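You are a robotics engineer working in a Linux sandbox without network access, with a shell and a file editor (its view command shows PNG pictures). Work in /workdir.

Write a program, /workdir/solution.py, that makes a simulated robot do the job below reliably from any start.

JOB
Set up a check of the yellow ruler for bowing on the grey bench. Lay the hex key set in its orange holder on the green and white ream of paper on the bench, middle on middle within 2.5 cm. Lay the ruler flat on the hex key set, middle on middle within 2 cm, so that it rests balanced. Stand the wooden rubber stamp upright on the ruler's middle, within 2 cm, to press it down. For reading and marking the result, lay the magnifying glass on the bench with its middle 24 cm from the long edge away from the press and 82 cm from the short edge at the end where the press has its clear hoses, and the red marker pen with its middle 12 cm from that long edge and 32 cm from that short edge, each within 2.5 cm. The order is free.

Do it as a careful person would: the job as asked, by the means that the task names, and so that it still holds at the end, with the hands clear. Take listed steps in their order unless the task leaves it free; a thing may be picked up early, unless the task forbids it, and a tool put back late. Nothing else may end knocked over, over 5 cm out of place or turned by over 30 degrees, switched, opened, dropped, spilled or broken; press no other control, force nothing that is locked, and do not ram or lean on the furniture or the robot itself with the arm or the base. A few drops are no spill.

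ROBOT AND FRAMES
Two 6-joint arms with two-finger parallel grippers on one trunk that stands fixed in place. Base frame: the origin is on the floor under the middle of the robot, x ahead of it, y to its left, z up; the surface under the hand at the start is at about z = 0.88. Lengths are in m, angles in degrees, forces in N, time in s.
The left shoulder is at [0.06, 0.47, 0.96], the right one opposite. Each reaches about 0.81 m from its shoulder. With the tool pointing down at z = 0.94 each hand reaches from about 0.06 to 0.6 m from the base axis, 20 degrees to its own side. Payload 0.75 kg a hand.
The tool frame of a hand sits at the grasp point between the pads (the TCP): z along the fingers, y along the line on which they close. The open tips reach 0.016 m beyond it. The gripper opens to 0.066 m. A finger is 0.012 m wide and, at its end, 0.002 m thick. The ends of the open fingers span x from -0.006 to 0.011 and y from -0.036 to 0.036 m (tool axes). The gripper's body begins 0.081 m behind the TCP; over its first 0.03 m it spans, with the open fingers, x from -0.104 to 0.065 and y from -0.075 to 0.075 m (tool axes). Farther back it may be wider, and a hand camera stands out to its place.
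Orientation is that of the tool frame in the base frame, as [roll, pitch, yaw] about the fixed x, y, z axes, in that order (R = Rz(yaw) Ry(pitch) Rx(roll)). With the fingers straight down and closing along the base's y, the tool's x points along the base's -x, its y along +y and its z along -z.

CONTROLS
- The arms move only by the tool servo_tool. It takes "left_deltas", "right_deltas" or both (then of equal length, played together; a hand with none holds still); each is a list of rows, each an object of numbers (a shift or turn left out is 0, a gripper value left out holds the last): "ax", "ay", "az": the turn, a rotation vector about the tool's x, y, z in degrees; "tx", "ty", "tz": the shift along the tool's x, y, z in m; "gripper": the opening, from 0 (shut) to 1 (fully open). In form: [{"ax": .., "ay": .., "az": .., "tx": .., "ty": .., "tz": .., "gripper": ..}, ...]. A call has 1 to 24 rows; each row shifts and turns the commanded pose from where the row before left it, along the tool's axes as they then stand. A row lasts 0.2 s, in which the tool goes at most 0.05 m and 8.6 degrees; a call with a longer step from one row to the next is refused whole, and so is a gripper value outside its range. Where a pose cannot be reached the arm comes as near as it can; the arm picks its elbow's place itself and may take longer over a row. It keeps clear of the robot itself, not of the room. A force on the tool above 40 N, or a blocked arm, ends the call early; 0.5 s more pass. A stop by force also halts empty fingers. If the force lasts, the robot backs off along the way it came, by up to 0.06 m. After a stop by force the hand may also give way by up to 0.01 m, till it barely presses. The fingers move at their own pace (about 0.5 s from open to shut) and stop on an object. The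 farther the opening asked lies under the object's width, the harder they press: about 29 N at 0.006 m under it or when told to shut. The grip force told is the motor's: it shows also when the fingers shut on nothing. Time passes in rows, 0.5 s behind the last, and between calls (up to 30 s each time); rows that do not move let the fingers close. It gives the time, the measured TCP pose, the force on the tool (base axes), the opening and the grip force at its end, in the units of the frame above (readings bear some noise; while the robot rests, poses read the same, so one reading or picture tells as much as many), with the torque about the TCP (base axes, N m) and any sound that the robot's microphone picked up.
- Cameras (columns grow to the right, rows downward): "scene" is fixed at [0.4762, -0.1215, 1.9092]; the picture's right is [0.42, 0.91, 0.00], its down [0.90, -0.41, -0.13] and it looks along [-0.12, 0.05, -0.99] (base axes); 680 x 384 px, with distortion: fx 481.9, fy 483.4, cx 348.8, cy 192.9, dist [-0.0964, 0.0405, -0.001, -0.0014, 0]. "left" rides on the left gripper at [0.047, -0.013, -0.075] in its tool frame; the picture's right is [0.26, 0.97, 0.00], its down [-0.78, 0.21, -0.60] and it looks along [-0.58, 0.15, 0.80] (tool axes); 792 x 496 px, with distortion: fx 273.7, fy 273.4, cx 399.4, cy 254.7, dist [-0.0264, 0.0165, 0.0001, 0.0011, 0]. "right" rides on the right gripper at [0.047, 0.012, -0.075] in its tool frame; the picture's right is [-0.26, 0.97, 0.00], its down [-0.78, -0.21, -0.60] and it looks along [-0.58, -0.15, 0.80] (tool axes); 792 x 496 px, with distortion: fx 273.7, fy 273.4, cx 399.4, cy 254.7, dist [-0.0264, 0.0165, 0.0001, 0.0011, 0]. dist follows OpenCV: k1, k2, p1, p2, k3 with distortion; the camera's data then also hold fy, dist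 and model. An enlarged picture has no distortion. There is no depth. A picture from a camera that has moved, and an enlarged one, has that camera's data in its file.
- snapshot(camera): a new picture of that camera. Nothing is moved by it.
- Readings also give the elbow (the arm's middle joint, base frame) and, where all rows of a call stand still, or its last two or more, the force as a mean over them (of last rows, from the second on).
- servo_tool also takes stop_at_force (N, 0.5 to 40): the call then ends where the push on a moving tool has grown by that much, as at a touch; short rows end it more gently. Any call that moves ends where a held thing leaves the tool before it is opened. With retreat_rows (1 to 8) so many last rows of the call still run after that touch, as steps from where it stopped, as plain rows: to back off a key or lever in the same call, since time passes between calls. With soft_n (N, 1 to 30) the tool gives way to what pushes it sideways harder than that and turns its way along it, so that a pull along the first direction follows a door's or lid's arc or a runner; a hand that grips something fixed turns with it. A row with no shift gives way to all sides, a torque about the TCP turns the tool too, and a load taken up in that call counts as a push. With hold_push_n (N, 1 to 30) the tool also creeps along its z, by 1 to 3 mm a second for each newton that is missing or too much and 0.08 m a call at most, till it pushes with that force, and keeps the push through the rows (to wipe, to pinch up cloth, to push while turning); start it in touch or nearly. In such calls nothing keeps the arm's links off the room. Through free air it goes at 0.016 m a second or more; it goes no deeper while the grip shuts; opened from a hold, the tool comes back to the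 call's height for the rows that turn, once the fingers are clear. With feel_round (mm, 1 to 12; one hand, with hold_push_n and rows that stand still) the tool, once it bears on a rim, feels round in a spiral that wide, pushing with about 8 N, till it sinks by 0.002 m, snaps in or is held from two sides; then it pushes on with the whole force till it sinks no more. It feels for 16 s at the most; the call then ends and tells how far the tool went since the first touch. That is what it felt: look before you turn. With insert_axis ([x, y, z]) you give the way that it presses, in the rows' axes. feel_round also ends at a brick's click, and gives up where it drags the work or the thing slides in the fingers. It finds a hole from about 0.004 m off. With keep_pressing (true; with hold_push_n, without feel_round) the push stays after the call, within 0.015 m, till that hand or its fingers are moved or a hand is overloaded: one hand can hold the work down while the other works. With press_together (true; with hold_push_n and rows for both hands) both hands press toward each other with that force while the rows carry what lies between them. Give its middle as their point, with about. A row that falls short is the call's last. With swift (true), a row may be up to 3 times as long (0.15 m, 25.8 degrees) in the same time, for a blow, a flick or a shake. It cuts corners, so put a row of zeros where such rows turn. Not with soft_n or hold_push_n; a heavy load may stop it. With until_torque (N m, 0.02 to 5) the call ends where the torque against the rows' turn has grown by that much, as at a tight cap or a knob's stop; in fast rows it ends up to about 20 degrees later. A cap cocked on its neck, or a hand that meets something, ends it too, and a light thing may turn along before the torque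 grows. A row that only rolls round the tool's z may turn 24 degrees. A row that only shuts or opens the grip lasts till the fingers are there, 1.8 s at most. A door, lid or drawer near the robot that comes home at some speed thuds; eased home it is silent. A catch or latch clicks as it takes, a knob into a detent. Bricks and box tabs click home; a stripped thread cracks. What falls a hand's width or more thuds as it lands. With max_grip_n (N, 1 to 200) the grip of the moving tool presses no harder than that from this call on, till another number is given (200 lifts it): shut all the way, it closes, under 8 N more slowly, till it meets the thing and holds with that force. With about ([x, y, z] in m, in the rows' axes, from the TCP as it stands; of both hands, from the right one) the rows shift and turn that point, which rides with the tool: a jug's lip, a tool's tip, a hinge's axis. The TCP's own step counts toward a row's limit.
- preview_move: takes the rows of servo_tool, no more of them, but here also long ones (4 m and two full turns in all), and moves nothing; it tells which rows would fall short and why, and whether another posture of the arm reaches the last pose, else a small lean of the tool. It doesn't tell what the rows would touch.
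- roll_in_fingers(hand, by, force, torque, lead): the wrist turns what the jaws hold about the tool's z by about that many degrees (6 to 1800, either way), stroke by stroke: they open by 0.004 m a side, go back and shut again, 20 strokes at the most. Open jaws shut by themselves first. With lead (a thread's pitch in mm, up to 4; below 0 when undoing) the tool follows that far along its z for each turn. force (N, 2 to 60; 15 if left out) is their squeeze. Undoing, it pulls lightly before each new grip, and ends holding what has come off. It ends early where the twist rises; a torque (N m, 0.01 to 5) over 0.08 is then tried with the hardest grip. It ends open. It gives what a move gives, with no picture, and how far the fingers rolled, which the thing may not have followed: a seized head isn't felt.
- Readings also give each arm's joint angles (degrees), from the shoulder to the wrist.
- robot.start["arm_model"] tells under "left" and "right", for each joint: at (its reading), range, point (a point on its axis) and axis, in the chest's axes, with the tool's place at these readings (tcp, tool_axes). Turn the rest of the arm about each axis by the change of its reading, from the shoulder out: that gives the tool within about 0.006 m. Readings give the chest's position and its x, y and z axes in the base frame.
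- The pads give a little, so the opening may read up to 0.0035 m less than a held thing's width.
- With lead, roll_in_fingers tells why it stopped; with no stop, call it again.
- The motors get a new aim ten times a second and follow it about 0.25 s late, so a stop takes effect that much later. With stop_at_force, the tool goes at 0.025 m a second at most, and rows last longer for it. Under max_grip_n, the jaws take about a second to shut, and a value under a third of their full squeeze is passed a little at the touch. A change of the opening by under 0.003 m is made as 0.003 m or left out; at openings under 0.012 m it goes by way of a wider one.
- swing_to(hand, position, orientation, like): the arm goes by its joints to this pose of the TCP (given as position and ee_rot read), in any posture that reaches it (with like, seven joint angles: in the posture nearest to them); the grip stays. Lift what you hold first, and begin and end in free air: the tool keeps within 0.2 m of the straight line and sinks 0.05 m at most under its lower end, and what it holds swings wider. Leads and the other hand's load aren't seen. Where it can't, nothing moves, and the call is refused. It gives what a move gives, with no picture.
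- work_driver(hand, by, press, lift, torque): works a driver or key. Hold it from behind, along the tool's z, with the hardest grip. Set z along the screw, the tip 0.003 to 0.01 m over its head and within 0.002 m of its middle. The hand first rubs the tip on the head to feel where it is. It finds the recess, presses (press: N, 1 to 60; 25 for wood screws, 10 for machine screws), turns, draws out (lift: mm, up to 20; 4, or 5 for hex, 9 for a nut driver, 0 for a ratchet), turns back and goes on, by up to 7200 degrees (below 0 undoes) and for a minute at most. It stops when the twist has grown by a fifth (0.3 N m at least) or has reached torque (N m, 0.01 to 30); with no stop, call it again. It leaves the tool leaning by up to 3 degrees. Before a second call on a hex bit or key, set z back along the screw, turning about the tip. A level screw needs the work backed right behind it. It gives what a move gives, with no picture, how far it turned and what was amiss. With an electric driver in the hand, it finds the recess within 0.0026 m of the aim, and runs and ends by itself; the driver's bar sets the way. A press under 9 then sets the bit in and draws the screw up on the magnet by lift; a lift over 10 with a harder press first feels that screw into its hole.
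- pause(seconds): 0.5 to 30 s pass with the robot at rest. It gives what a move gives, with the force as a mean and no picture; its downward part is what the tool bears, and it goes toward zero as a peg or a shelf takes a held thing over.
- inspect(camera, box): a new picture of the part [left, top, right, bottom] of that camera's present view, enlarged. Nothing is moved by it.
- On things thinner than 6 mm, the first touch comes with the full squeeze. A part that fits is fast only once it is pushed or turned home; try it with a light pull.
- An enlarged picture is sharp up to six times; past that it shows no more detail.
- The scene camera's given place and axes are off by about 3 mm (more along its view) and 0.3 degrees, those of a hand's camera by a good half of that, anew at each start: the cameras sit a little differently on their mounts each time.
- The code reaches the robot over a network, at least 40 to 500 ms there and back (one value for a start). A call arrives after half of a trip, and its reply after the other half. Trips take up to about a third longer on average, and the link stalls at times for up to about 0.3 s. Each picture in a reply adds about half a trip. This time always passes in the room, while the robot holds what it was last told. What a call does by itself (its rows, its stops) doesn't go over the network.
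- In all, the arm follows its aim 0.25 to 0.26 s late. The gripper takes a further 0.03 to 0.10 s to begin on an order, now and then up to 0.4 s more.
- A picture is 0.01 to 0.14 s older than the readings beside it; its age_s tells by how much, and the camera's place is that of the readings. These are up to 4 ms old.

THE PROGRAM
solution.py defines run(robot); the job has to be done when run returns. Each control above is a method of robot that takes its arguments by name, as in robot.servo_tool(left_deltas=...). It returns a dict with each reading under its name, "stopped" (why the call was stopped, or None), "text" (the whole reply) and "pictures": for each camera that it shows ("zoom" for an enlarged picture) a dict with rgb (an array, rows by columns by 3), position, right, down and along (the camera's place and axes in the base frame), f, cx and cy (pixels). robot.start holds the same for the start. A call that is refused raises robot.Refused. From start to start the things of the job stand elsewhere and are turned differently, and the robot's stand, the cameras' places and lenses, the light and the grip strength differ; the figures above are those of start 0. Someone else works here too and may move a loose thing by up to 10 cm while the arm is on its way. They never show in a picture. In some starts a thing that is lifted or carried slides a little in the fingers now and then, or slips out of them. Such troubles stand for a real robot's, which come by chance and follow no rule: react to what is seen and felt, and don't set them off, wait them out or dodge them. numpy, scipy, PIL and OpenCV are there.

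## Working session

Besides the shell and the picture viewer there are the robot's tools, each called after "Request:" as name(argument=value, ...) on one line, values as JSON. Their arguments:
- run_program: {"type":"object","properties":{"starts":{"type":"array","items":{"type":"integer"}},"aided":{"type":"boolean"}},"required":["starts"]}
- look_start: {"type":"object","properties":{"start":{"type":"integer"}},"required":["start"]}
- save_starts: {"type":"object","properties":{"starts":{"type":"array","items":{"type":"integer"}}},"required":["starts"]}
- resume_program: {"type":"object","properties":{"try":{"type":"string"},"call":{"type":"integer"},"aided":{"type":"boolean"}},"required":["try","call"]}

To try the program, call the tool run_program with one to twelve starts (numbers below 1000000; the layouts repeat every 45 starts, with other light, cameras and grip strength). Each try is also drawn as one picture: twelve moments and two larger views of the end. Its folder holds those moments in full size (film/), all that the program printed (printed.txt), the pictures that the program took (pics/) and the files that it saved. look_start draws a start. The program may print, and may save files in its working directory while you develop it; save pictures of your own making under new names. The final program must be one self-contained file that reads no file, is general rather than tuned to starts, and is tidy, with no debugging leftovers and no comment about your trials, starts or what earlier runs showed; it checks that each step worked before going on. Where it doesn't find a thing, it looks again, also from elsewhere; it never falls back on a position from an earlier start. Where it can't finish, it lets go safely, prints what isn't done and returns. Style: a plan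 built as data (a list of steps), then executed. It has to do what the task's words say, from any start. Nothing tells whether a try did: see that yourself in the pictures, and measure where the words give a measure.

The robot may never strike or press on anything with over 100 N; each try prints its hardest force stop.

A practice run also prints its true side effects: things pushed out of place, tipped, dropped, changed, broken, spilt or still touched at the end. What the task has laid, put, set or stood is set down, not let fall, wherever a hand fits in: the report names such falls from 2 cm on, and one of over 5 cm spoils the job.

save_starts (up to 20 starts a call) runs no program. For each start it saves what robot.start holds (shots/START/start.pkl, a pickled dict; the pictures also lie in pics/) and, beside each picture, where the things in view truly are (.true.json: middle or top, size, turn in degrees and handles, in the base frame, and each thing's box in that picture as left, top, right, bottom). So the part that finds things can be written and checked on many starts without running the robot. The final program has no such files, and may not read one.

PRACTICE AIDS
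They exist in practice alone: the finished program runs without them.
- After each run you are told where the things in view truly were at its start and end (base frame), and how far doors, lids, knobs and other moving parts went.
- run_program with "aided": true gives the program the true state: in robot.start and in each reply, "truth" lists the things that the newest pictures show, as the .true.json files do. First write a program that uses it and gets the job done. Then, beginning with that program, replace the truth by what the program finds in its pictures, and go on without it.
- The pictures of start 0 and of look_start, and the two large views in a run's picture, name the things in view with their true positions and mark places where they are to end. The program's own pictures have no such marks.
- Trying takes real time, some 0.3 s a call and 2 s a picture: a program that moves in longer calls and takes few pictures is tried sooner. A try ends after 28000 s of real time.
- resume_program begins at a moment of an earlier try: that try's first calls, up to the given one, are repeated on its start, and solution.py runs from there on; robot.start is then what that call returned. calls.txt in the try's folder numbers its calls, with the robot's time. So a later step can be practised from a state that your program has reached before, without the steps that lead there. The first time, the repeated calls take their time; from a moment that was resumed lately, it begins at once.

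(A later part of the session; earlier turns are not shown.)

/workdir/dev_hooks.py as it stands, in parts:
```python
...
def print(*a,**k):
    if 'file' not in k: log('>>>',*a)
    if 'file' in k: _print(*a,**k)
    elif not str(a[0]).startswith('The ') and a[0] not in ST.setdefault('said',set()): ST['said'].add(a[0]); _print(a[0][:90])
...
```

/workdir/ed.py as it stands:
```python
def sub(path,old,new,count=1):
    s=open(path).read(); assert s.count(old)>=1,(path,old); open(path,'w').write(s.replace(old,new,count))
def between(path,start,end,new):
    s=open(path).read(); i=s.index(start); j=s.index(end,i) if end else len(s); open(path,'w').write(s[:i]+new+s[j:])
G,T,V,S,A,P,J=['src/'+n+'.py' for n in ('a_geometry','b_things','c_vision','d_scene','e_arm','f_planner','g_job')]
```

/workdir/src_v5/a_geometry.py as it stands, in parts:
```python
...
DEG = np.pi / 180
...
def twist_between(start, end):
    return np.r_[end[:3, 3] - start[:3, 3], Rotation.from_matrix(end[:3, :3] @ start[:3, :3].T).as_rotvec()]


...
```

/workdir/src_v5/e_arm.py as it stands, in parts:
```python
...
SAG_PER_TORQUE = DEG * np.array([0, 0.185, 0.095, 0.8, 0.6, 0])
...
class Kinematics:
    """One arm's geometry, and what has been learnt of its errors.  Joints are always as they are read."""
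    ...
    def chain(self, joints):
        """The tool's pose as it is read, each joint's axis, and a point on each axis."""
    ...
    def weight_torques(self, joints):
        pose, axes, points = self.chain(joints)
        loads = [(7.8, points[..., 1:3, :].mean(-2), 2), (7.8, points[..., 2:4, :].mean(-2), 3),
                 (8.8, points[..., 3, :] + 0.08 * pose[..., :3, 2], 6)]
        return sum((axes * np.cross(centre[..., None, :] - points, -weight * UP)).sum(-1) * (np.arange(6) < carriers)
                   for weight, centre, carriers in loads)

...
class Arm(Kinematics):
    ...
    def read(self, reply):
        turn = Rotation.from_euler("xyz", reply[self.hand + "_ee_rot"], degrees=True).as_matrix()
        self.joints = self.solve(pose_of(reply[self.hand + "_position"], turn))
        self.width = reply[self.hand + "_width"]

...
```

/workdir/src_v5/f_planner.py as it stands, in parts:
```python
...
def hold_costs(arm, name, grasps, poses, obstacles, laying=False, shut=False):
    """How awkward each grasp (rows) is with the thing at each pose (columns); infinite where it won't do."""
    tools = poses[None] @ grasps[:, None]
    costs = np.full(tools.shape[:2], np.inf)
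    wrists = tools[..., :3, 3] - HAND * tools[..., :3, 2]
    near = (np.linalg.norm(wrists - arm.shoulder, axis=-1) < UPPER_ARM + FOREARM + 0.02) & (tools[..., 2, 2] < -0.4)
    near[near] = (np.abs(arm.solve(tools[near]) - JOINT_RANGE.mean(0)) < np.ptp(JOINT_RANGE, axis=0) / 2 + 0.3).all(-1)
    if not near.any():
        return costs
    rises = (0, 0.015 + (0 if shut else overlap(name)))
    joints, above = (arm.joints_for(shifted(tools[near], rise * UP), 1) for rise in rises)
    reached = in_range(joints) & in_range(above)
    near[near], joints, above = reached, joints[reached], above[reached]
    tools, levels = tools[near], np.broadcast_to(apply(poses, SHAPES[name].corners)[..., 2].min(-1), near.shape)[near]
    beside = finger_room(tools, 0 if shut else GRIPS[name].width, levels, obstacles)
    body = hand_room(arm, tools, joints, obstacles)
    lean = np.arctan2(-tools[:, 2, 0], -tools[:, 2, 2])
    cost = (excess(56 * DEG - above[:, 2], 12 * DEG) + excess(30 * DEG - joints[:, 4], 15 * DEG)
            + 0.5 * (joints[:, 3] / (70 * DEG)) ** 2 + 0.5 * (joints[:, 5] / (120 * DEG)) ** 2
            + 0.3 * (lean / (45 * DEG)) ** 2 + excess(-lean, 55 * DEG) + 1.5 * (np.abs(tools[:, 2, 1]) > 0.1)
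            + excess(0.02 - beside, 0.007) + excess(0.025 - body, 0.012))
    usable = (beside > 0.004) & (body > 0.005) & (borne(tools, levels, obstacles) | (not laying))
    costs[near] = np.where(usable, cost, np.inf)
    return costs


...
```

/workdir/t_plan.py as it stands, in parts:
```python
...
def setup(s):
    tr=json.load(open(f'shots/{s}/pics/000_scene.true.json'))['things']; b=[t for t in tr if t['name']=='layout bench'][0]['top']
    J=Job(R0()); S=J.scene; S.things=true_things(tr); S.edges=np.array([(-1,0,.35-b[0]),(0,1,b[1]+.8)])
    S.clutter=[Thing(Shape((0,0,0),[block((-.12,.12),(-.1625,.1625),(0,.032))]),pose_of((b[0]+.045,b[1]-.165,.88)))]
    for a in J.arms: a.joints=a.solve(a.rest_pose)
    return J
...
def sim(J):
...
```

```bash
cd /workdir && cat > t_mem.py <<'E'
from t_plan import *
import tracemalloc,resource
print('base rss',resource.getrusage(0).ru_maxrss//1024)
tracemalloc.start()
import lib
peaks={}
def wrap(name,owner=None):
    f=getattr(owner,name) if owner else lib.__dict__[name]
    def g(*a,**k):
        c0,p0=tracemalloc.get_traced_memory(); tracemalloc.reset_peak()
        r=f(*a,**k); c,p=tracemalloc.get_traced_memory(); peaks[name]=max(peaks.get(name,0),(p-c0)>>20); return r
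    if owner: setattr(owner,name,g)
    else: lib.__dict__[name]=g
for n in sys.argv[2:]:
    if '.' in n: wrap(n.split('.')[1],lib.__dict__[n.split('.')[0]])
    else: wrap(n)
for s in eval(sys.argv[1]):
    t0=time.time(); tracemalloc.reset_peak(); peaks.clear(); o=sim(setup(s)); print(s,tracemalloc.get_traced_memory()[1]>>20,peaks,'rss',resource.getrusage(0).ru_maxrss//1024,round(time.time()-t0),flush=True)
E
python3 t_mem.py '[25,26,17,23]'; python3 t_mem.py '[25,26,17,23]' hold_costs lying_costs grasps_of; cat src/e_arm.py
```

```text
base rss 93
25 903 {} rss 1074 9
26 960 {} rss 1189 10
17 1105 {} rss 1288 9
23 464 {} rss 1288 13
base rss 94
25 67 {'grasps_of': 5, 'hold_costs': 901, 'lying_costs': 14} rss 1074 8
26 15 {'grasps_of': 5, 'hold_costs': 958, 'lying_costs': 49} rss 1178 10
17 67 {'grasps_of': 5, 'hold_costs': 1102, 'lying_costs': 14} rss 1289 10
23 1 {'hold_costs': 463, 'grasps_of': 5, 'lying_costs': 36} rss 1289 12

# ---------------------------------------------------------------------------------------- arms

UPPER_ARM, FOREARM, HAND, CRANK = 0.30594, 0.3, 0.1997, np.arctan2(0.06, 0.3)
JOINT_RANGE = DEG * np.array([(-170, -100, 35, -160, 14, -168), (170, 66, 165, 160, 121, 168)])
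FRICTION_LAG = DEG * np.array([0.12, 0.5, 0.38, 0.08, 0.17, 0.13])
FRICTION_PER_TORQUE = DEG * np.array([0, 0.07, 0, 0, 0, 0])
SAG_PER_TORQUE = DEG * np.array([0, 0.185, 0.095, 0.8, 0.6, 0])
# Expected sizes of what sets the true tool apart from its readings: joint offsets, flex under the arm's weight,
# a twist of the hand, a shift of the shoulder, and a rest that holds only near the posture where it was seen.
ERROR_SIZES = np.r_[[2.2 * DEG] * 6, DEG * np.array([0.1, 0.5, 1.0, 1.0]), [0.003] * 3, [0.4 * DEG] * 3,
                    [0.007] * 3, [0.0025] * 3, [0.4 * DEG] * 3]


def tool_turn(yaw, lean):
    """Fingers down, then leaning forward by lean, then turned about the vertical by yaw."""
    return turn_about(2, yaw) @ turn_about(1, np.pi - lean)


def in_range(joints):
    return ((joints > JOINT_RANGE[0]) & (joints < JOINT_RANGE[1])).all(-1)


class Kinematics:
    """One arm's geometry, and what has been learnt of its errors.  Joints are always as they are read."""

    def __init__(self, side):
        self.shoulder = np.array([0.06, 0.47 * side, 0.96])
        self.errors, self.spread = np.zeros(len(ERROR_SIZES)), np.diag(ERROR_SIZES ** 2)
        self.seen_at, self.calibrated = np.zeros(6), False

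    def chain(self, joints):
        """The tool's pose as it is read, each joint's axis, and a point on each axis."""
        turn, lift, bend, roll, pitch, spin = np.moveaxis(joints, -1, 0)
        base = turn_about(2, turn)
        elbow = self.shoulder + UPPER_ARM * (base @ turn_about(1, lift + CRANK))[..., 2]
        forearm = base @ turn_about(1, lift + bend) @ turn_about(2, roll)
        wrist = elbow + FOREARM * forearm[..., 2]
        tool = forearm @ turn_about(1, pitch) @ turn_about(2, spin)
        shoulder = np.broadcast_to(self.shoulder, elbow.shape)
        axes = np.stack([base[..., 2], base[..., 1], base[..., 1], forearm[..., 2], forearm[..., 1], tool[..., 2]], -2)
        return (pose_of(wrist + HAND * tool[..., 2], tool), axes,
                np.stack([shoulder, shoulder, elbow, wrist, wrist, wrist], -2))

    def solve(self, pose):
        """The joints at which the tool is read at this pose; the elbow comes out straight where it is too far."""
        x, y, z = np.moveaxis(pose[..., :3, 3] - HAND * pose[..., :3, 2] - self.shoulder, -1, 0)
        turn = np.arctan2(y, x)
        cosine = (x * x + y * y + z * z - UPPER_ARM ** 2 - FOREARM ** 2) / (2 * UPPER_ARM * FOREARM)
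        bend = np.arccos(np.clip(cosine, -1, 1))
        lift = np.arctan2(np.hypot(x, y), z) - np.arctan2(FOREARM * np.sin(bend), UPPER_ARM + FOREARM * np.cos(bend))
        rest = turn_about(1, -lift - bend) @ turn_about(2, -turn) @ pose[..., :3, :3]
        return np.stack([turn, lift - CRANK, bend + CRANK, np.arctan2(rest[..., 1, 2], rest[..., 0, 2]),
                         np.arccos(np.clip(rest[..., 2, 2], -1, 1)), np.arctan2(rest[..., 2, 1], -rest[..., 2, 0])], -1)

    def weight_torques(self, joints):
        pose, axes, points = self.chain(joints)
        loads = [(7.8, points[..., 1:3, :].mean(-2), 2), (7.8, points[..., 2:4, :].mean(-2), 3),
                 (8.8, points[..., 3, :] + 0.08 * pose[..., :3, 2], 6)]
        return sum((axes * np.cross(centre[..., None, :] - points, -weight * UP)).sum(-1) * (np.arange(6) < carriers)
                   for weight, centre, carriers in loads)

    def nearness(self, joints):
        return np.exp(-np.linalg.norm(joints - self.seen_at, axis=-1) / 0.6)

    def error_effects(self, joints):
        """The tool's twist for a unit of each error."""
        pose, axes, points = self.chain(joints)
        effects = np.zeros(joints.shape[:-1] + (6, len(ERROR_SIZES)))
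        effects[..., :3, :6] = np.swapaxes(np.cross(axes, pose[..., None, :3, 3] - points), -1, -2)
        effects[..., 3:, :6] = np.swapaxes(axes, -1, -2)
        effects[..., 6:10] = effects[..., 1:5] * self.weight_torques(joints)[..., None, 1:5]
        effects[..., :3, 10:13] = effects[..., 3:, 13:16] = pose[..., :3, :3]
        effects[..., :3, 16:19] = np.eye(3)
        effects[..., 19:] = np.eye(6) * self.nearness(joints)[..., None, None]
        return effects

    def true_pose(self, joints):
        return twisted(self.chain(joints)[0], self.error_effects(joints) @ self.errors)

    def joints_for(self, pose, rounds=3):
        """The joints at which the tool truly is at this pose."""
        joints = self.solve(pose)
        for _ in range(rounds):
            joints = self.solve(twisted(pose, -self.error_effects(joints) @ self.errors))
        return joints

    def expect(self, joints, eye):
        """Readies the estimate for a look from here.  Returns how the errors move a camera at that place."""
        keep = np.r_[np.ones(19), np.full(6, self.nearness(joints))]
        self.errors, self.seen_at = keep * self.errors, joints
        self.spread = np.outer(keep, keep) * self.spread + np.diag((1.02 - keep ** 2) * (keep < 1) * ERROR_SIZES ** 2)
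        lever = np.eye(6)
        lever[:3, 3:] = -cross_matrix(eye - self.chain(joints)[0][:3, 3])
        return lever @ self.error_effects(joints)

    def learn(self, effects, twist, information):
        """Takes in that the camera was fitted by this twist, with this information matrix."""
        shared = self.spread @ effects.T
        prior = effects @ shared
        self.errors = self.errors + shared @ np.linalg.solve(prior, twist)
        self.spread = self.spread - shared @ information @ np.linalg.solve(np.eye(6) + prior @ information, shared.T)
        self.calibrated = True


class Arm(Kinematics):
    """Moves one arm so that its tool truly gets where it is sent."""

    def __init__(self, robot, hand):
        side = 1 if hand == "left" else -1
        super().__init__(side)
        self.robot, self.hand = robot, hand
        self.rest_pose = pose_of((0.10, 0.28 * side, 1.12), tool_turn(-70 * DEG * side, 0))
        self.lookouts = [pose_of((x, y * side, z), tool_turn(yaw * DEG * side, lean * DEG)) for x, y, z, yaw, lean in (
            (0.33, 0.15, 1.10, -25, -10), (0.28, 0.40, 1.14, 0, -15), (0.24, 0.10, 1.12, -60, -15))]
        self.joints = self.width = self.mount = None
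        self.read(robot.start)
        self.command, self.way, self.trim = self.chain(self.joints)[0], np.zeros(6), np.zeros(6)

    @property
    def pose(self):
        return self.true_pose(self.joints)

    def read(self, reply):
        turn = Rotation.from_euler("xyz", reply[self.hand + "_ee_rot"], degrees=True).as_matrix()
        self.joints = self.solve(pose_of(reply[self.hand + "_position"], turn))
        self.width = reply[self.hand + "_width"]

    def run_rows(self, rows):
        for first in range(0, len(rows), 24):
            reply = self.robot.servo_tool(**{self.hand + "_deltas": rows[first:first + 24]})
            self.read(reply)
            if reply["stopped"]:
                self.command, self.way, self.trim = self.chain(self.joints)[0], np.zeros(6), np.zeros(6)
                raise Trouble(f"the {self.hand} arm {reply['stopped']}")

    def follow(self, path, speed=0.03):
        """Goes along a path of joints, by at most speed metres a row, aiming ahead of friction and weight."""
        rows, last = [], self.joints
        for joints in path:
            self.way = np.where(np.abs(joints - last) > 0.03 * DEG, np.sign(joints - last), self.way)
            torques = self.weight_torques(joints)
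            aim = (joints + (FRICTION_LAG + FRICTION_PER_TORQUE * np.abs(torques)) * self.way
                   - SAG_PER_TORQUE * torques + self.trim)
            start, twist = self.command, twist_between(self.command, self.chain(aim)[0])
            count = int(max(np.linalg.norm(twist[:3]) / speed, np.linalg.norm(twist[3:]) / (7 * DEG))) + 1
            for part in range(count):
                step = twist.reshape(2, 3) / count @ self.command[:3, :3]
                rows.append(dict(zip(("tx", "ty", "tz", "ax", "ay", "az"), map(float, (*step[0], *step[1] / DEG)))))
                self.command = twisted(start, twist * (part + 1) / count)
            last = joints
        self.run_rows(rows + [{"tx": 0.0}])

    def line_to(self, pose, speed=0.012):
        start = self.pose
        twist = twist_between(start, pose)
        count = int(np.linalg.norm(twist[:3]) / speed) + 1
        self.follow(self.joints_for(twisted(start, np.linspace(0, twist, count + 1)[1:])))

    def sink_to(self, pose):
        """Goes down there in short stretches, so that it presses only lightly on anything that it meets."""
        start = self.pose
        twist = twist_between(start, pose)
        for part in np.linspace(0, twist, int(abs(twist[2]) / 0.009) + 2)[1:]:
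            before = self.pose[2, 3]
            self.line_to(twisted(start, part))
            if self.pose[2, 3] > max(start[2, 3] + part[2] + 0.01, before - 0.003):
                raise Trouble(f"something is in the {self.hand} hand's way down")

    def settle_at(self, pose, within=0.0012):
        """Goes there, and corrects what the soft joints leave over."""
        joints = self.joints_for(pose)
        self.line_to(pose)
        for _ in range(4):
            twist = twist_between(self.pose, pose)
            if np.linalg.norm(twist[:3] * (1, 1, 0.6)) < within and np.linalg.norm(twist[3:]) < 0.7 * DEG:
                break
            self.trim = np.clip(self.trim + 0.7 * (joints - self.joints), -0.8 * DEG, 0.8 * DEG)
            self.follow([joints])

    def lower_till_touch(self, pose, beyond):
        """Sinks in small steps toward the pose, and at most that far beyond it, till the readings stop following.
        Returns whether they did.  A touch that comes early needs more proof."""
        step, heights = 0.002, [self.pose[2, 3] - pose[2, 3]]
        for rise in np.arange(heights[0] - step, -beyond, -step):
            self.follow([self.joints_for(shifted(pose, rise * UP))])
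            heights.append(self.pose[2, 3] - pose[2, 3])
            behind = heights[-1] - rise
            if (len(heights) > 2 and heights[-3] - heights[-1] < 0.8 * step
                    and behind > np.interp(heights[-1], (0.002, 0.007), (0.003, 0.009))):
                return True
        return False

    def push(self, start, shift):
        """Moves from that pose by the shift, aiming ahead by as much as the resistance calls for, within bounds."""
        length = np.linalg.norm(shift)
        for aim in np.arange(0.004, length + 0.03, 0.004):
            self.follow([self.joints_for(shifted(start, shift * aim / length))])
            progress = (self.pose[:3, 3] - start[:3, 3]) @ shift / length
            if progress > length or aim - progress > 0.03:
                break

    def ease_off(self, rise=0.0):
        """Stops pressing: tells the tool to be where it is, or that much higher."""
        self.follow([self.joints_for(shifted(self.pose, rise * UP)) if rise else self.joints])

    def grip(self, opening):
        self.run_rows([{"gripper": float(np.clip(opening / FULL_OPENING, 0, 1))}, {"tx": 0.0}])

    def swing_to(self, pose):
        angles = Rotation.from_matrix(pose[:3, :3]).as_euler("xyz", degrees=True)
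        self.read(self.robot.swing_to(hand=self.hand, position=pose[:3, 3].tolist(), orientation=angles.tolist()))
        self.command, self.way, self.trim = pose, np.zeros(6), np.zeros(6)

    def picture(self):
        """The hand camera's view, placed where it is thought to be, with the fingers as blockers."""
        view = View(self.robot.snapshot(camera=self.hand)["pictures"][self.hand])
        if self.mount is None:
            view.pose = inverse(self.chain(self.joints)[0]) @ view.pose
            self.mount = self.measure_mount(view)
        view.pose = self.pose @ self.mount
        view.blockers = [Thing(Shape((0, 0, 0), fingers(FINGER_BULK, self.width, 0.003)), self.pose)]
        return view

    def measure_mount(self, view):
        """The camera's true pose on the hand, from how it sees the fingertips; the view is in the tool frame."""
        view.grey = np.full(3, np.percentile(view.image.mean(-1), 65))
        tips = Thing(Shape((0.1, 0, 0), fingers(FINGER_AS_SEEN[:2], self.width, tint="dark")
                           + fingers(FINGER_AS_SEEN[1:], self.width)), np.eye(4))
        share = fit_thing(view, tips, [], np.diag([0.0017] * 3 + [0] * 3) ** 2, 16)
        return inverse(tips.pose) @ view.pose if share > 0.6 else view.pose

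    def bulk(self):
        """The hand and the forearm, roughly, for what they hide from the scene camera."""
        elbow, wrist = self.chain(self.joints)[2][2:4]
        box = grid((-0.05, 0.05), (-0.05, 0.05), (-0.05, 0.05))
        hand = apply(self.pose, np.vstack([1.15 * HAND_POINTS, finger_points(FULL_OPENING)]))
        return Thing(Shape((0, 0, 0), [Solid(hand), Solid(np.vstack([box + elbow, box + wrist])),
                                       Solid(np.vstack([box + elbow, box + self.shoulder]))]), np.eye(4))
```

```bash
cd /workdir && python3 - <<'E'
exec(open('ed.py').read())
sub(P,'''    """How awkward each grasp (rows) is with the thing at each pose (columns); infinite where it won't do."""
''','''    """How awkward each grasp (rows) is with the thing at each pose (columns); infinite where it won't do.
    A large table is worked out in parts, which spares memory."""
    if len(grasps) > 1 and len(grasps) * len(poses) > 2000:
        return np.vstack([hold_costs(arm, name, part, poses, obstacles, laying, shut)
                          for part in np.array_split(grasps, 2)])
''')
E
python3 t_mem.py '[25,26,17,23]' hold_costs lying_costs grasps_of Job.spare_places; cat dev_hooks.py; sed -n '/\[11 t4\] MOVE/,/\[86 t112\]/p' runs/027_start152/dev.txt | cut -c1-200
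```

```text
base rss 93
25 8 {'grasps_of': 5, 'hold_costs': 11, 'lying_costs': 14} rss 105 10
26 4 {'grasps_of': 5, 'hold_costs': 21, 'lying_costs': 49, 'spare_places': 49} rss 161 11
17 7 {'grasps_of': 5, 'hold_costs': 8, 'lying_costs': 14} rss 161 10
23 0 {'hold_costs': 14, 'grasps_of': 5, 'lying_costs': 36, 'spare_places': 37} rss 161 13
# ---- DEV
import pickle,time,traceback
FORCE={}
NOEDGE=0
np.set_printoptions(precision=1,suppress=True,linewidth=170)
LAG=[]; LOG=open('dev.txt','w'); ST=dict(n=0,t=0,truth={},calls=0); U=np.r_[[1e3]*3,[1/DEG]*3]
def log(*a): print(f"[{ST['calls']} t{ST['t']:.0f}]",*a,file=LOG,flush=True)
_print=print
def print(*a,**k):
    if 'file' not in k: log('>>>',*a)
    if 'file' in k: _print(*a,**k)
    elif not str(a[0]).startswith('The ') and a[0] not in ST.setdefault('said',set()): ST['said'].add(a[0]); _print(a[0][:90])
class Spy:
    def __init__(s,r): s.r=r; s.start=r.start
    def __getattr__(s,n):
        if n=='Refused': return s.r.Refused
        def f(**k):
            o=getattr(s.r,n)(**k); ST['calls']+=1
            if 't' in o: ST['t']=o['t']; ST['last']=o
            if n=='snapshot' and k['camera']=='scene' and ST.get('sum',0) is None: ST['sum']=int(o['pictures']['scene']['rgb'].astype(int).sum())
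            for t in o.get('truth') or []: ST['truth'][t['name']]=t
            if o.get('stopped') or 'hear' in o.get('text','') or 'sound' in o.get('text',''): log('STOP/SOUND',n,o.get('stopped'),o['text'][:300].replace('\n',' / '))
            return o
        return f
def draw(view,things):
    im=view.image[:,:,::-1].astype('u1').copy()
    for b in view.blockers:
        for s in b.shape.solids:
            a,e,_=s.outline(apply(inverse(b.pose),view.eye[None])[0])
            for p,q in zip(apply(b.pose,a),apply(b.pose,e)):
                px,ok=view.project(p+np.linspace(0,1,20)[:,None]*(q-p))
                for u in px[ok]: cv2.circle(im,tuple(u.round().astype(int)),0,(255,255,0),-1)
    for t in things:
        pts,off,_=match_outline(view,t,[o for o in things if o is not t],6)
        for u,o in zip(view.project(pts)[0],off):
            cv2.circle(im,tuple(u.round().astype(int)),1,(0,0,255) if not np.isfinite(o) else (255,0,0) if abs(o)<2.5 else (255,0,255),-1)
    return im
def save(view,things,tag):
    ST['n']+=1
    pickle.dump(dict(png=cv2.imencode('.jpg',view.image.astype('u1'),[1,97])[1],focal=view.focal,centre=view.centre,lens=view.lens,pose=view.pose,grey=view.grey,
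        blockers=[([s.corners for s in b.shape.solids],b.pose) for b in view.blockers],things=[(k,t.pose) for t in things for k,sh in SHAPES.items() if sh is t.shape],
        edges=ST['job'].scene.edges),open(f"v{ST['n']:03d}_{tag}.pkl",'wb'))
    cv2.imwrite(f"v{ST['n']:03d}_{tag}.jpg",draw(view,things),[1,80]); return ST['n']
def wrap(cls,name):
    def deco(f):
        old=getattr(cls,name); setattr(cls,name,lambda self,*a,**k:f(old,self,*a,**k))
    return deco
_fc=fit_camera
def fit_camera(view,things,spread,reach):
    p=view.pose; info,share=_fc(view,things,spread,reach); n=save(view,things,'hand')
    post=np.linalg.inv(np.linalg.inv(spread)+info)
    log(f'  look v{n} reach {reach} share {share:.2f} moved',twist_between(p,view.pose)*U,'sd',np.sqrt(np.diag(post))*U,'grey',view.grey.round()); return info,share
@wrap(Job,'look_at')
def _(old,s,arm,name):
    b=s.scene.things.get(name); v=old(s,arm,name)
    log('    shares',{k[:3]:round(float(a),2) for k,t in s.scene.things.items() if (a:=agreement(v,t,s.scene.others(k))) is not None},'target moved',(twist_between(b.pose,s.scene.things[name].pose)*U)[[0,1,5]] if b else '')
    return v
@wrap(Job,'look_at_load')
def _(old,s,view):
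    g=s.load.grasp; old(s,view); t=Thing(SHAPES[s.load.name],s.load.arm.pose@inverse(s.load.grasp))
    n=save(view,[t],'load'); log(f'    load v{n} share',agreement(view,t,[]),'change in tool axes',twist_between(inverse(g),inverse(s.load.grasp))*U,'width %.1f'%(s.load.arm.width*1e3))
@wrap(Job,'survey')
def _(old,s):
    before=dict(things={k:t.pose for k,t in s.scene.things.items()},unsure=set(s.scene.unsure),clutter=[t.shape.corners for t in s.scene.clutter],load=s.load and s.load.name); ST['sum']=None
    try: old(s)
    finally:
        pickle.dump(dict(before,sum=ST['sum']),open(f"b{ST['n']+1:03d}.pkl",'wb'))
        n=save(s.scene.view,list(s.scene.things.values()),'scene'); o=''
        for k,t in s.scene.things.items():
            o+=f' {k[:3]}:{t.pose[0,3]:.3f},{t.pose[1,3]:.3f},{t.bottom():.3f},{heading(t.pose)/DEG:.0f}'+('' if t.pose[2,2]>.9997 else 'RP'+str(Rotation.from_matrix(t.pose[:3,:3]).as_euler('xyz',degrees=True)[:2].round()))
            if k in ST['truth']: o+=str((t.pose[:3,3]-ST['truth'][k]['centre'])*1e3)
        log(f'survey v{n}',o); log('   miss',{st.name[:3]:round(1e3*float(np.linalg.norm(s.scene.things[st.name].pose[:2,3]-s.goal(st)[0]))) for st in PLAN if st.name in s.scene.things and s.is_ready(st)})
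@wrap(Job,'next_move')
def _(old,s):
    m=old(s); z=m.grasp[:3,2]
    log(f"MOVE {m.name} {m.arm.hand} cost {m.cost:.1f} {'SLIDE ' if m.slides else ''}lean {np.arctan2(-m.grasp[2,0],-m.grasp[2,2])/DEG:.0f} up {m.end[2,2]:.0f} roll {np.arcsin(m.grasp[2,1])/DEG:.0f} s {m.grasp[0,3]*1e3:.0f} to",m.end[:3,3]*1e3,f"yaw {heading(m.end)/DEG:.0f}"); return m
@wrap(Arm,'settle_at')
def _(old,s,pose,*a):
    c=ST['calls']; old(s,pose,*a); log('    settled in',ST['calls']-c,twist_between(pose,s.pose)*U,'trim',s.trim/DEG*10)
@wrap(Arm,'line_to')
def _(old,s,pose,*a):
    d=twist_between(s.pose,pose)[:3]*1e3; old(s,pose,*a); log('      line',d,'off',twist_between(pose,s.pose)*U)
@wrap(Job,'travel')
def _(old,s,arm,goal,*a):
    old(s,arm,goal,*a); log('  travelled',arm.hand,'off',twist_between(goal,arm.pose)*U,'q',(arm.joints/DEG).round())
RNG=np.random.default_rng(); DROPS={}
@wrap(Arm,'follow')
def _(old,s,path,*a):
    ld=ST['job'].load
    if ld and a and a[0]==.02 and len(path)>6 and DROPS.get(ld.name,0)<FORCE.get(ld.name,0):
        DROPS[ld.name]=DROPS.get(ld.name,0)+1; k=int(RNG.integers(3,len(path))); old(s,path[:k],*a)
        log('FORCED DROP',ld.name,k,len(path),(s.pose@inverse(ld.grasp))[:3,3]*1e3); s.grip(s.width+.006); s.grip(0); raise Trouble('dropped on purpose')
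    b=s.joints
    try: old(s,path,*a)
    finally: LAG.append(dict(hand=s.hand,before=b,path=np.array(path),after=s.joints,cmd=s.solve(s.command),way=s.way,trim=s.trim,g=s.weight_torques(s.joints),touch='zs' in ST,call=ST['calls'],width=s.width))
    if 'zs' in ST: ST['zs'].append(s.pose[:3,3]*1e3)
@wrap(Arm,'lower_till_touch')
def _(old,s,pose,deep):
    ST['zs']=[s.pose[:3,3]*1e3]
    try: return old(s,pose,deep)
    finally:
        z=np.array(ST.pop('zs'))-pose[:3,3]*1e3; log('    touch z',z[:,2],'xy',z[-1,:2])
@wrap(Arm,'grip')
def _(old,s,o):
    p=s.pose; old(s,o); log(f'    grip {o*1e3:.1f} -> {s.width*1e3:.1f} f',ST['last'][s.hand+'_grasp_force'],'moved',twist_between(p,s.pose)*U)
@wrap(Job,'check_scene')
def _(old,s,arm):
    try: old(s,arm)
    finally:
        v=s.scene.view; n=save(v,list(s.scene.things.values()),'check')
        log(f'    check v{n}',{k[:3]:round(float(a),2) for k,t in s.scene.things.items() if (a:=agreement(v,t,s.scene.others(k))) is not None})
@wrap(Arm,'measure_mount')
def _(old,s,view):
    m=old(s,view); log('    mount',(m-view.pose)[:3,3]*1e3); return m
_fe=find_edge
def find_edge(view,things,outward,places,span,lighter):
    r=_fe(view,things,outward,places,span,lighter); cam=ST['job'].scene.camera; log('edge',cam,lighter,r and (round(r[0]/DEG,1),round(r[1],4)))
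    return None if cam=='scene' and NOEDGE>=2-lighter else r
@wrap(Job,'make_move')
def _(old,s):
    try: return old(s)
    except (ValueError,QhullError): log('>>> Trouble: EXCEPTION',traceback.format_exc()); raise
def run(robot):
    try: ST['job']=Job(Spy(robot)); ST['job'].run()
    except Exception: log(traceback.format_exc()); raise
    finally: pickle.dump(LAG,open('lag.pkl','wb'))
[11 t4] MOVE hex key set left cost 2.4 lean 45 up 1 roll 0 s 18 to [591.8   0.7 946.5] yaw 142
[11 t4] >>> The left hand carries the hex key set.
[12 t18]   travelled left off [-0.5 -0.8  0.5 -0.1  0.2 -0.3] q [-48.  20.  55.  -4. 114. -24.]
[13 t18]     mount [ 0.4  0.6 -0.4]
[13 t18]   look v2 reach 60 share 0.99 moved [ 2.2  0.5  0.8  0.7 -0.2  2.5] sd [0.8 0.7 0.7 0.1 0.1 0.1] grey [145. 149. 149.]
[14 t20]     grip 58.0 -> 58.0 f 0.1 moved [0.8 0.4 0.1 0.2 0.1 0.3]
[16 t30]   travelled left off [-0.2  0.3 53.4 -0.1 -0.1 -0.1] q [-37.  34.  64. -29. 117. 140.]
[17 t30]     check v3 {'rea': 0.99, 'hex': 0.82, 'rul': 1.0, 'rub': 0.93, 'mag': 0.99}
[18 t30]   look v4 reach 60 share 0.99 moved [-0.2 -0.4  0.9  0.3  0.1 -0. ] sd [3.1 0.9 2.  0.3 0.8 0.3] grey [161. 167. 166.]
[18 t30]     shares {'hex': 1.0, 'rul': 1.0} target moved [-0.4 -0.1 -0.5]
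[19 t33]   travelled left off [ 0.3  0.1 10.4 -0.2  0.   0.1] q [-37.  36.  69. -27. 111. 144.]
[20 t33]     check v5 {'rea': 0.99, 'hex': 0.8, 'rul': 1.0, 'rub': 0.85, 'mag': 1.0}
[21 t33]   look v6 reach 39 share 1.00 moved [ 1.8  0.3 -0.3  0.1  0.1 -0. ] sd [1.4 0.5 1.3 0.2 0.6 0.3] grey [149. 154. 153.]
[21 t33]     shares {'hex': 1.0, 'rul': 1.0} target moved [-0.4 -0.  -0.1]
[22 t35]       line [-2.4 -0.5  0. ] off [ 0.6 -0.  -0.1  0.1  0.1  0. ]
[22 t35]     settled in 1 [ 0.6 -0.  -0.1  0.1  0.1  0. ] trim [0. 0. 0. 0. 0. 0.]
[23 t36]       line [-0.2  0.  -6.4] off [-0.1 -1.1  2.3 -0.  -0.2  0.2]
[24 t37]       line [-0.1  1.1 -8.6] off [ 0.  -0.3  2.7 -0.1 -0.2 -0. ]
[25 t38]       line [-0.2  0.3 -9.1] off [ 0.4 -0.7  2.7 -0.1 -0.2 -0. ]
[26 t38]   look v7 reach 28 share 0.99 moved [-0.3  0.1  0.6  0.  -0.1  0.1] sd [0.9 0.5 1.  0.2 0.5 0.2] grey [154. 159. 158.]
[26 t38]     shares {'hex': 0.99} target moved [ 0.   0.  -0.1]
[27 t40]       line [-0.1  0.8  0. ] off [ 0.1  0.2  2.   0.1  0.  -0.1]
[28 t41]     settled in 2 [ 0.6 -0.1  1.2 -0.1 -0.2 -0.2] trim [ 0.1  0.5  1.7 -0.2 -2.7  1.2]
[29 t42]       line [-0.1  0.  -6.9] off [ 0.6 -0.2  1.5 -0.  -0.1 -0. ]
[30 t43]       line [-0.8  0.2 -8.3] off [-0.1  0.4  0.3  0.1  0.  -0.1]
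[31 t44]       line [-0.1 -0.3 -7.2] off [ 0.7  0.3  0.6 -0.1 -0.2 -0.1]
[32 t45]       line [-0.8 -0.3 -7.4] off [ 0.4  0.2  1.4 -0.1 -0.2  0.1]
[33 t46]       line [-0.4 -0.2 -2.4] off [ 0.9 -0.6  0.7 -0.3 -0.4  0.1]
[33 t46]     settled in 1 [ 0.9 -0.6  0.7 -0.3 -0.4  0.1] trim [ 0.1  0.5  1.7 -0.2 -2.7  1.2]
[34 t47]     grip 0.0 -> 35.4 f 32.9 moved [ 0.1 -0.4 -0.3 -0.1  0.   0.1]
[37 t60]   travelled left off [ 0.6 -0.5  9.5  0.3 -0.  -0.4] q [-43.  44.  47.   5.  44.  -5.]
[39 t60]     check v8 {'rea': 0.99, 'rul': 1.0, 'rub': 0.93, 'mag': 0.99, 'mar': 0.48}
[40 t60]   look v9 reach 48 share 0.98 moved [-4.5 -0.7 -0.9 -0.6 -0.1 -0.1] sd [1.1 1.5 1.1 0.3 0.4 0.4] grey [116. 120. 120.]
[40 t60]     shares {'rea': 0.95} target moved [ 0.1  0.  -0. ]
[40 t60]     load v10 share 0.9496270234642677 change in tool axes [-1.3  0.2  0.8  0.1 -0.4  0.2] width 35.4
[41 t62]       line [2.7 2.2 0. ] off [ 0.5 -0.3 -2.9  0.2  0.3  0.1]
[43 t64] STOP/SOUND servo_tool stopped in row 2 (left hand): the force on the tool passed its limit at 40 N (the readings are from after the stop); the commanded pose is now the measured one t: 64.4 /
[43 t64] >>> Trouble: the left arm stopped in row 2 (left hand): the force on the tool passed its limit at 40 N (the readings are from after the stop); the commanded pose is now the measured one.
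[44 t69]   travelled left off [ 0.8 -1.1  7.5 -1.  -0.7  0.1] q [-25.   3. 111. -24.  23.  33.]
[49 t69] survey v11  rea:0.592,0.001,0.880,-108 rul:0.319,-0.283,0.880,-0 rub:0.454,-0.240,0.880,-1 mag:0.355,-0.386,0.880,-1 mar:0.363,0.369,0.880,-0
[49 t69]    miss {'mar': 218, 'mag': 115}
[49 t69] MOVE hex key set left cost 1.2 lean 45 up 1 roll -0 s 19 to [591.8   0.8 946.5] yaw 142
[49 t69] >>> The left hand carries the hex key set.
[50 t76]   travelled left off [-0.8  0.9 20.1 -1.1 -1.   0.1] q [-43.  43.  47.   5.  44.  -5.]
[52 t76]     check v12 {'rea': 0.99, 'rul': 1.0, 'rub': 0.93, 'mag': 1.0, 'mar': 0.47}
[53 t76]   look v13 reach 20 share 0.96 moved [ 0.2  0.2  0.4 -0.1 -0.1  0. ] sd [0.9 1.3 0.9 0.2 0.3 0.3] grey [131. 136. 135.]
[53 t76]     shares {'rea': 0.92} target moved [-0.1 -0.  -0. ]
[53 t76]     load v14 share 0.9644793324055863 change in tool axes [-0.1 -0.1 -0.1  0.1  0.3  0.1] width 35.4
[54 t78]       line [ 0.4 -1.1  0. ] off [-0.   0.4 14.6 -1.1 -1.   0.2]
[58 t82]     settled in 5 [ 0.4  1.2  0.8  0.  -0.   0.1] trim [ 0.1  8.   4.9  1.6  1.2 -0. ]
[59 t84]       line [-0.1 -0.3 -6.9] off [ 0.6  0.5  2.8  0.1 -0.2  0.1]
[60 t85]       line [-0.7 -0.8 -9.8] off [ 0.7  0.3  3.5 -0.1 -0.2  0.2]
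[61 t86]       line [ -0.8  -0.6 -10.4] off [ 0.1  0.1  2.5 -0.2 -0.   0.2]
[62 t87]       line [-0.1 -0.4 -9.5] off [ 0.1 -0.3  3.  -0.2 -0.3  0. ]
[63 t87]   look v15 reach 20 share 0.99 moved [-0.3  0.  -0.4 -0.   0.   0. ] sd [0.9 1.2 0.8 0.2 0.3 0.3] grey [112. 116. 116.]
[63 t87]     shares {'rea': 0.97} target moved [ 0.1  0.  -0.1]
[63 t87]     load v16 share 0.9805094831228645 change in tool axes [-0.  -0.3 -0.1  0.1 -0.1  0.3] width 35.4
[64 t88]       line [0.6 0.4 0. ] off [-0.5  0.4  2.5 -0.1  0.   0.1]
[66 t90]     settled in 3 [ 0.1 -0.8  0.3 -0.  -0.3  0.1] trim [-0.2  8.   8.   1.8 -2.1  0.5]
[67 t92]       line [-0.1  0.8 -9. ] off [-0.5  0.1 -1.   0.1 -0.2 -0. ]
[68 t93]       line [ 0.5 -0.1  0. ] off [-0.5  0.2 -0.3  0.1 -0.2 -0. ]
[68 t93]     settled in 1 [-0.5  0.2 -0.3  0.1 -0.2 -0. ] trim [-0.2  8.   8.   1.8 -2.1  0.5]
[73 t98]     touch z [6.7 7.1 3.5 1.6 0.4 0.1] xy [-0.  -0.2]
[75 t100]     grip 48.0 -> 48.4 f 0.1 moved [ 0.2  0.   0.3 -0.1 -0.1 -0. ]
[76 t102]       line [ 0.  0. 28.] off [ 0.4 -0.  17.4 -1.2 -1.2  0.1]
[78 t112]   travelled left off [-4.4  1.5  3.5 -1.5 -1.3  0.3] q [-81. -31. 107.   1. 102.  -8.]
[86 t112] survey v17  rea:0.592,0.001,0.880,-108 rul:0.319,-0.283,0.880,-0 rub:0.454,-0.240,0.880,-1 mag:0.355,-0.386,0.880,-1 mar:0.363,0.369,0.880,-0 hex:0.591,0.002,0.932,143
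```

```bash
cd /workdir && cat > t_sync.py <<'E'
from lib import *
import pickle,os
U=np.r_[[1e3]*3,[1/DEG]*3]
np.set_printoptions(precision=1,suppress=True)
R=[]
for d in sorted(glob.glob('runs/0*_start*')):
    if int(d[5:8])<17 or not os.path.exists(d+'/lag.pkl'): continue
    L=pickle.load(open(d+'/lag.pkl','rb')); lines=open(d+'/dev.txt',errors='replace').read().splitlines()
    if not L or 'call' not in L[0]: continue
    for l in lines:
        if 'STOP/SOUND servo_tool stopped' in l:
            c=int(l[1:].split()[0]); i=[k for k,x in enumerate(L) if x['call']==c]
            if not i: continue
            e=L[i[0]]; K=Kinematics(1 if e['hand']=='left' else -1)
            nx=[x for x in L[i[0]+1:] if x['hand']==e['hand']][:1]
            if not nx: continue
            x=nx[0]; off=twist_between(K.chain(x['path'][-1])[0],K.chain(x['after'])[0])
            q=e['after']; sag=twist_between(K.chain(q)[0],K.chain(q-SAG_PER_TORQUE*K.weight_torques(q))[0])
            print(d[5:].ljust(14),'F' if 'force' in l[:120] else 'S','off',off*U,'sag',sag*U); R.append((off*U,sag*U))
R=np.array(R); print(np.sqrt((R[:,0]**2).mean(0)),np.sqrt(((R[:,0]-R[:,1])**2).mean(0)), (R[:,0]*R[:,1]).sum(0)/(R[:,1]**2).sum(0)*10)
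E
python3 t_sync.py
```

```text
018_start68    S off [ 1.  -0.3  7.3 -0.4 -1.2 -0.1] sag [ 2.3 -0.6 11.8 -0.4 -1.6 -0. ]
018_start68    S off [ 0.4  0.3  6.   0.2 -0.8  0. ] sag [ 2.5  0.5 10.2  0.3 -1.5  0. ]
018_start69    S off [ 0.6 -0.2  6.9  0.7 -0.5  0. ] sag [ 1.3  1.7 11.   1.3 -0.9  0. ]
018_start78    F off [ 0.9  2.4  5.7  0.9 -0.8 -0. ] sag [-0.   0.  23.8  1.8 -1.6 -0. ]
019_start97    S off [-0.  -1.6  4.5  0.4 -0.7 -0. ] sag [ 0.7 -0.1  8.5  1.1 -0.8  0.1]
019_start97    S off [ 0.7  0.8  2.5  0.2 -0.4  0.3] sag [ 0.2 -0.1 15.7  1.3 -1.4  0. ]
020_start104   S off [ 1.4 -1.4  7.8 -0.6 -0.7 -0.3] sag [ 1.5 -1.2 11.5 -1.  -1.2 -0.1]
020_start104   S off [ 2.1  0.5  7.  -0.4 -1.3 -0.1] sag [ 1.5 -1.1 11.6 -1.  -1.2 -0.1]
020_start94    F off [ 349.4 -329.3  -99.4  -26.5  -15.2   17.8] sag [-0.   0.2 23.1 -1.9 -1.4 -0. ]
020_start94    F off [ 1.   2.1  5.2 -0.8 -0.6 -0. ] sag [-0.3  0.6 22.6 -1.9 -1.4 -0. ]
020_start94    F off [-4.4  4.8  1.  -1.7 -1.4  0.2] sag [ 0.4 -0.4 23.2 -1.9 -1.4 -0. ]
020_start94    F off [-3.1  0.2  2.7 -0.5 -1.2  0.2] sag [ 1.3 -0.4 18.5 -0.6 -2.   0. ]
020_start94    F off [-5.1 -0.   3.3 -0.2 -1.2 -0.2] sag [ 1.2 -0.4 18.5 -0.6 -2.   0. ]
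020_start94    F off [-4.9  0.   2.  -0.7 -1.7  0.3] sag [ 2.  -0.8 17.9 -0.8 -1.8 -0. ]
020_start94    F off [-4.7 -0.3  0.9 -0.4 -1.4  0.4] sag [ 1.9 -0.9 17.9 -0.9 -1.8 -0. ]
020_start94    F off [-0.6  1.3  1.7 -0.3 -1.2  0.1] sag [ 2.3 -1.6 15.4 -1.  -1.5 -0.1]
020_start94    F off [-2.9 -0.7  1.  -0.6 -1.4  0. ] sag [ 1.9 -1.  17.5 -0.9 -1.8 -0. ]
020_start94    F off [-2.1 -0.5  1.7 -0.6 -1.6  0. ] sag [ 1.5 -1.3 18.1 -0.8 -1.8 -0. ]
020_start94    F off [-4.1 -0.3  0.8 -0.5 -1.4  0.4] sag [ 1.8 -1.  17.7 -1.  -1.7 -0. ]
021_start107   F off [ 1.  -1.2  7.5 -0.9 -1.1 -0. ] sag [ 0.6 -0.5 25.2 -1.6 -1.8 -0. ]
021_start109   F off [  22.6 -268.6   35.8   -1.4   -1.9    0.7] sag [ 0.6 -0.8 24.5 -2.  -1.3 -0. ]
021_start109   F off [  23.4 -267.     4.    -0.2   -0.9    0.6] sag [-0.   0.2 23.8 -2.  -1.3 -0. ]
021_start109   F off [  24.4 -263.3    5.4    0.1   -1.     0.7] sag [-0.1  0.2 23.5 -1.9 -1.4 -0. ]
021_start109   F off [-0.8 -2.9  3.2 -0.8 -0.7  0.3] sag [-0.1  0.3 23.1 -1.9 -1.4 -0. ]
021_start109   F off [  20.2 -267.    23.8   -0.3   -0.8    0.7] sag [ 0.6 -1.  24.2 -2.  -1.3  0. ]
021_start109   F off [  22.3 -265.3    5.2   -0.4   -1.     0.5] sag [ 0.2 -0.3 23.6 -2.  -1.3  0. ]
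021_start109   F off [  22.1 -265.1    2.4    0.    -0.9    0.6] sag [ 0.1 -0.3 23.3 -1.9 -1.4  0. ]
021_start109   F off [  23.4 -259.4    3.9   -0.3   -1.     0.4] sag [ 0.1 -0.2 23.1 -1.9 -1.4  0. ]
021_start109   F off [ 0.4 -2.5  4.5 -0.9 -1.1  0.2] sag [ 0.  -0.2 22.7 -1.9 -1.4  0. ]
022_start100   S off [ 0.7  0.5  9.5  0.7 -1.2  0.1] sag [ 1.2  0.6 15.3  0.9 -1.6  0. ]
022_start100   S off [ 0.7  0.1 10.9  0.8 -1.1 -0. ] sag [ 1.6  0.3 16.1  0.9 -1.6 -0. ]
022_start95    S off [ 0.8  1.   9.6  1.1 -1.   0.2] sag [ 0.6  0.1 13.7  1.3 -1.2  0. ]
024_start120   S off [ 1.7  0.2  6.3  0.1 -1.1  0.1] sag [ 2.1 -0.1 10.7  0.2 -1.5  0.1]
024_start122   S off [ 0.4  0.6 11.3  1.  -0.9  0. ] sag [ 0.7  0.8 18.7  1.5 -1.5 -0. ]
024_start157   S off [ 0.1 -0.3  5.8  0.9 -0.7  0.3] sag [ 0.7 -0.1  9.7  1.  -1.   0.1]
024_start157   S off [ 1.8  1.7  3.8  0.5 -0.7  0.2] sag [ 1.4  1.9  6.1  0.8 -0.6  0.1]
024_start159   S off [-0.4  0.1 10.7  0.5 -0.9 -0.1] sag [ 1.5  0.7 14.2  0.7 -1.7 -0. ]
025_start135   S off [ 0.7 -0.4  5.6 -0.6 -0.5 -0.2] sag [ 1.7 -1.3  9.5 -1.  -1.1 -0. ]
025_start165   S off [ 1.   0.6 10.2  0.9 -1.2  0.1] sag [ 0.9  0.5 16.2  1.2 -1.5  0.1]
026_start136   S off [ 0.4  0.   9.5  0.5 -1.2 -0.3] sag [ 2.3  0.7 12.3  0.6 -1.5  0. ]
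026_start140   S off [-1.1  0.3  8.7 -1.  -0.8 -0. ] sag [ 0.3 -1.1 12.7 -1.2 -1.1 -0. ]
026_start140   S off [ 1.9  0.3  4.3 -0.  -0.9  0. ] sag [ 1.9  0.3  6.8  0.2 -1.2  0. ]
026_start145   S off [ 1.  -1.   2.  -0.4 -0.3 -0.1] sag [ 0.1 -0.  15.  -1.4 -1.2 -0. ]
026_start148   S off [ 1.2 -1.6  6.5 -0.7 -0.8 -0.2] sag [ 0.1  0.1 21.1 -1.4 -1.7 -0. ]
027_start152   F off [ 0.8 -1.2  7.6 -1.  -0.7  0.1] sag [ 0.4 -0.3 25.2 -1.6 -1.8 -0. ]
[ 52.9 115.5  17.2   4.    2.5   2.7] [ 52.9 115.4  22.3   3.8   2.1   2.7] [  0.1 198.1   1.9  10.2   9.    0.7]
```

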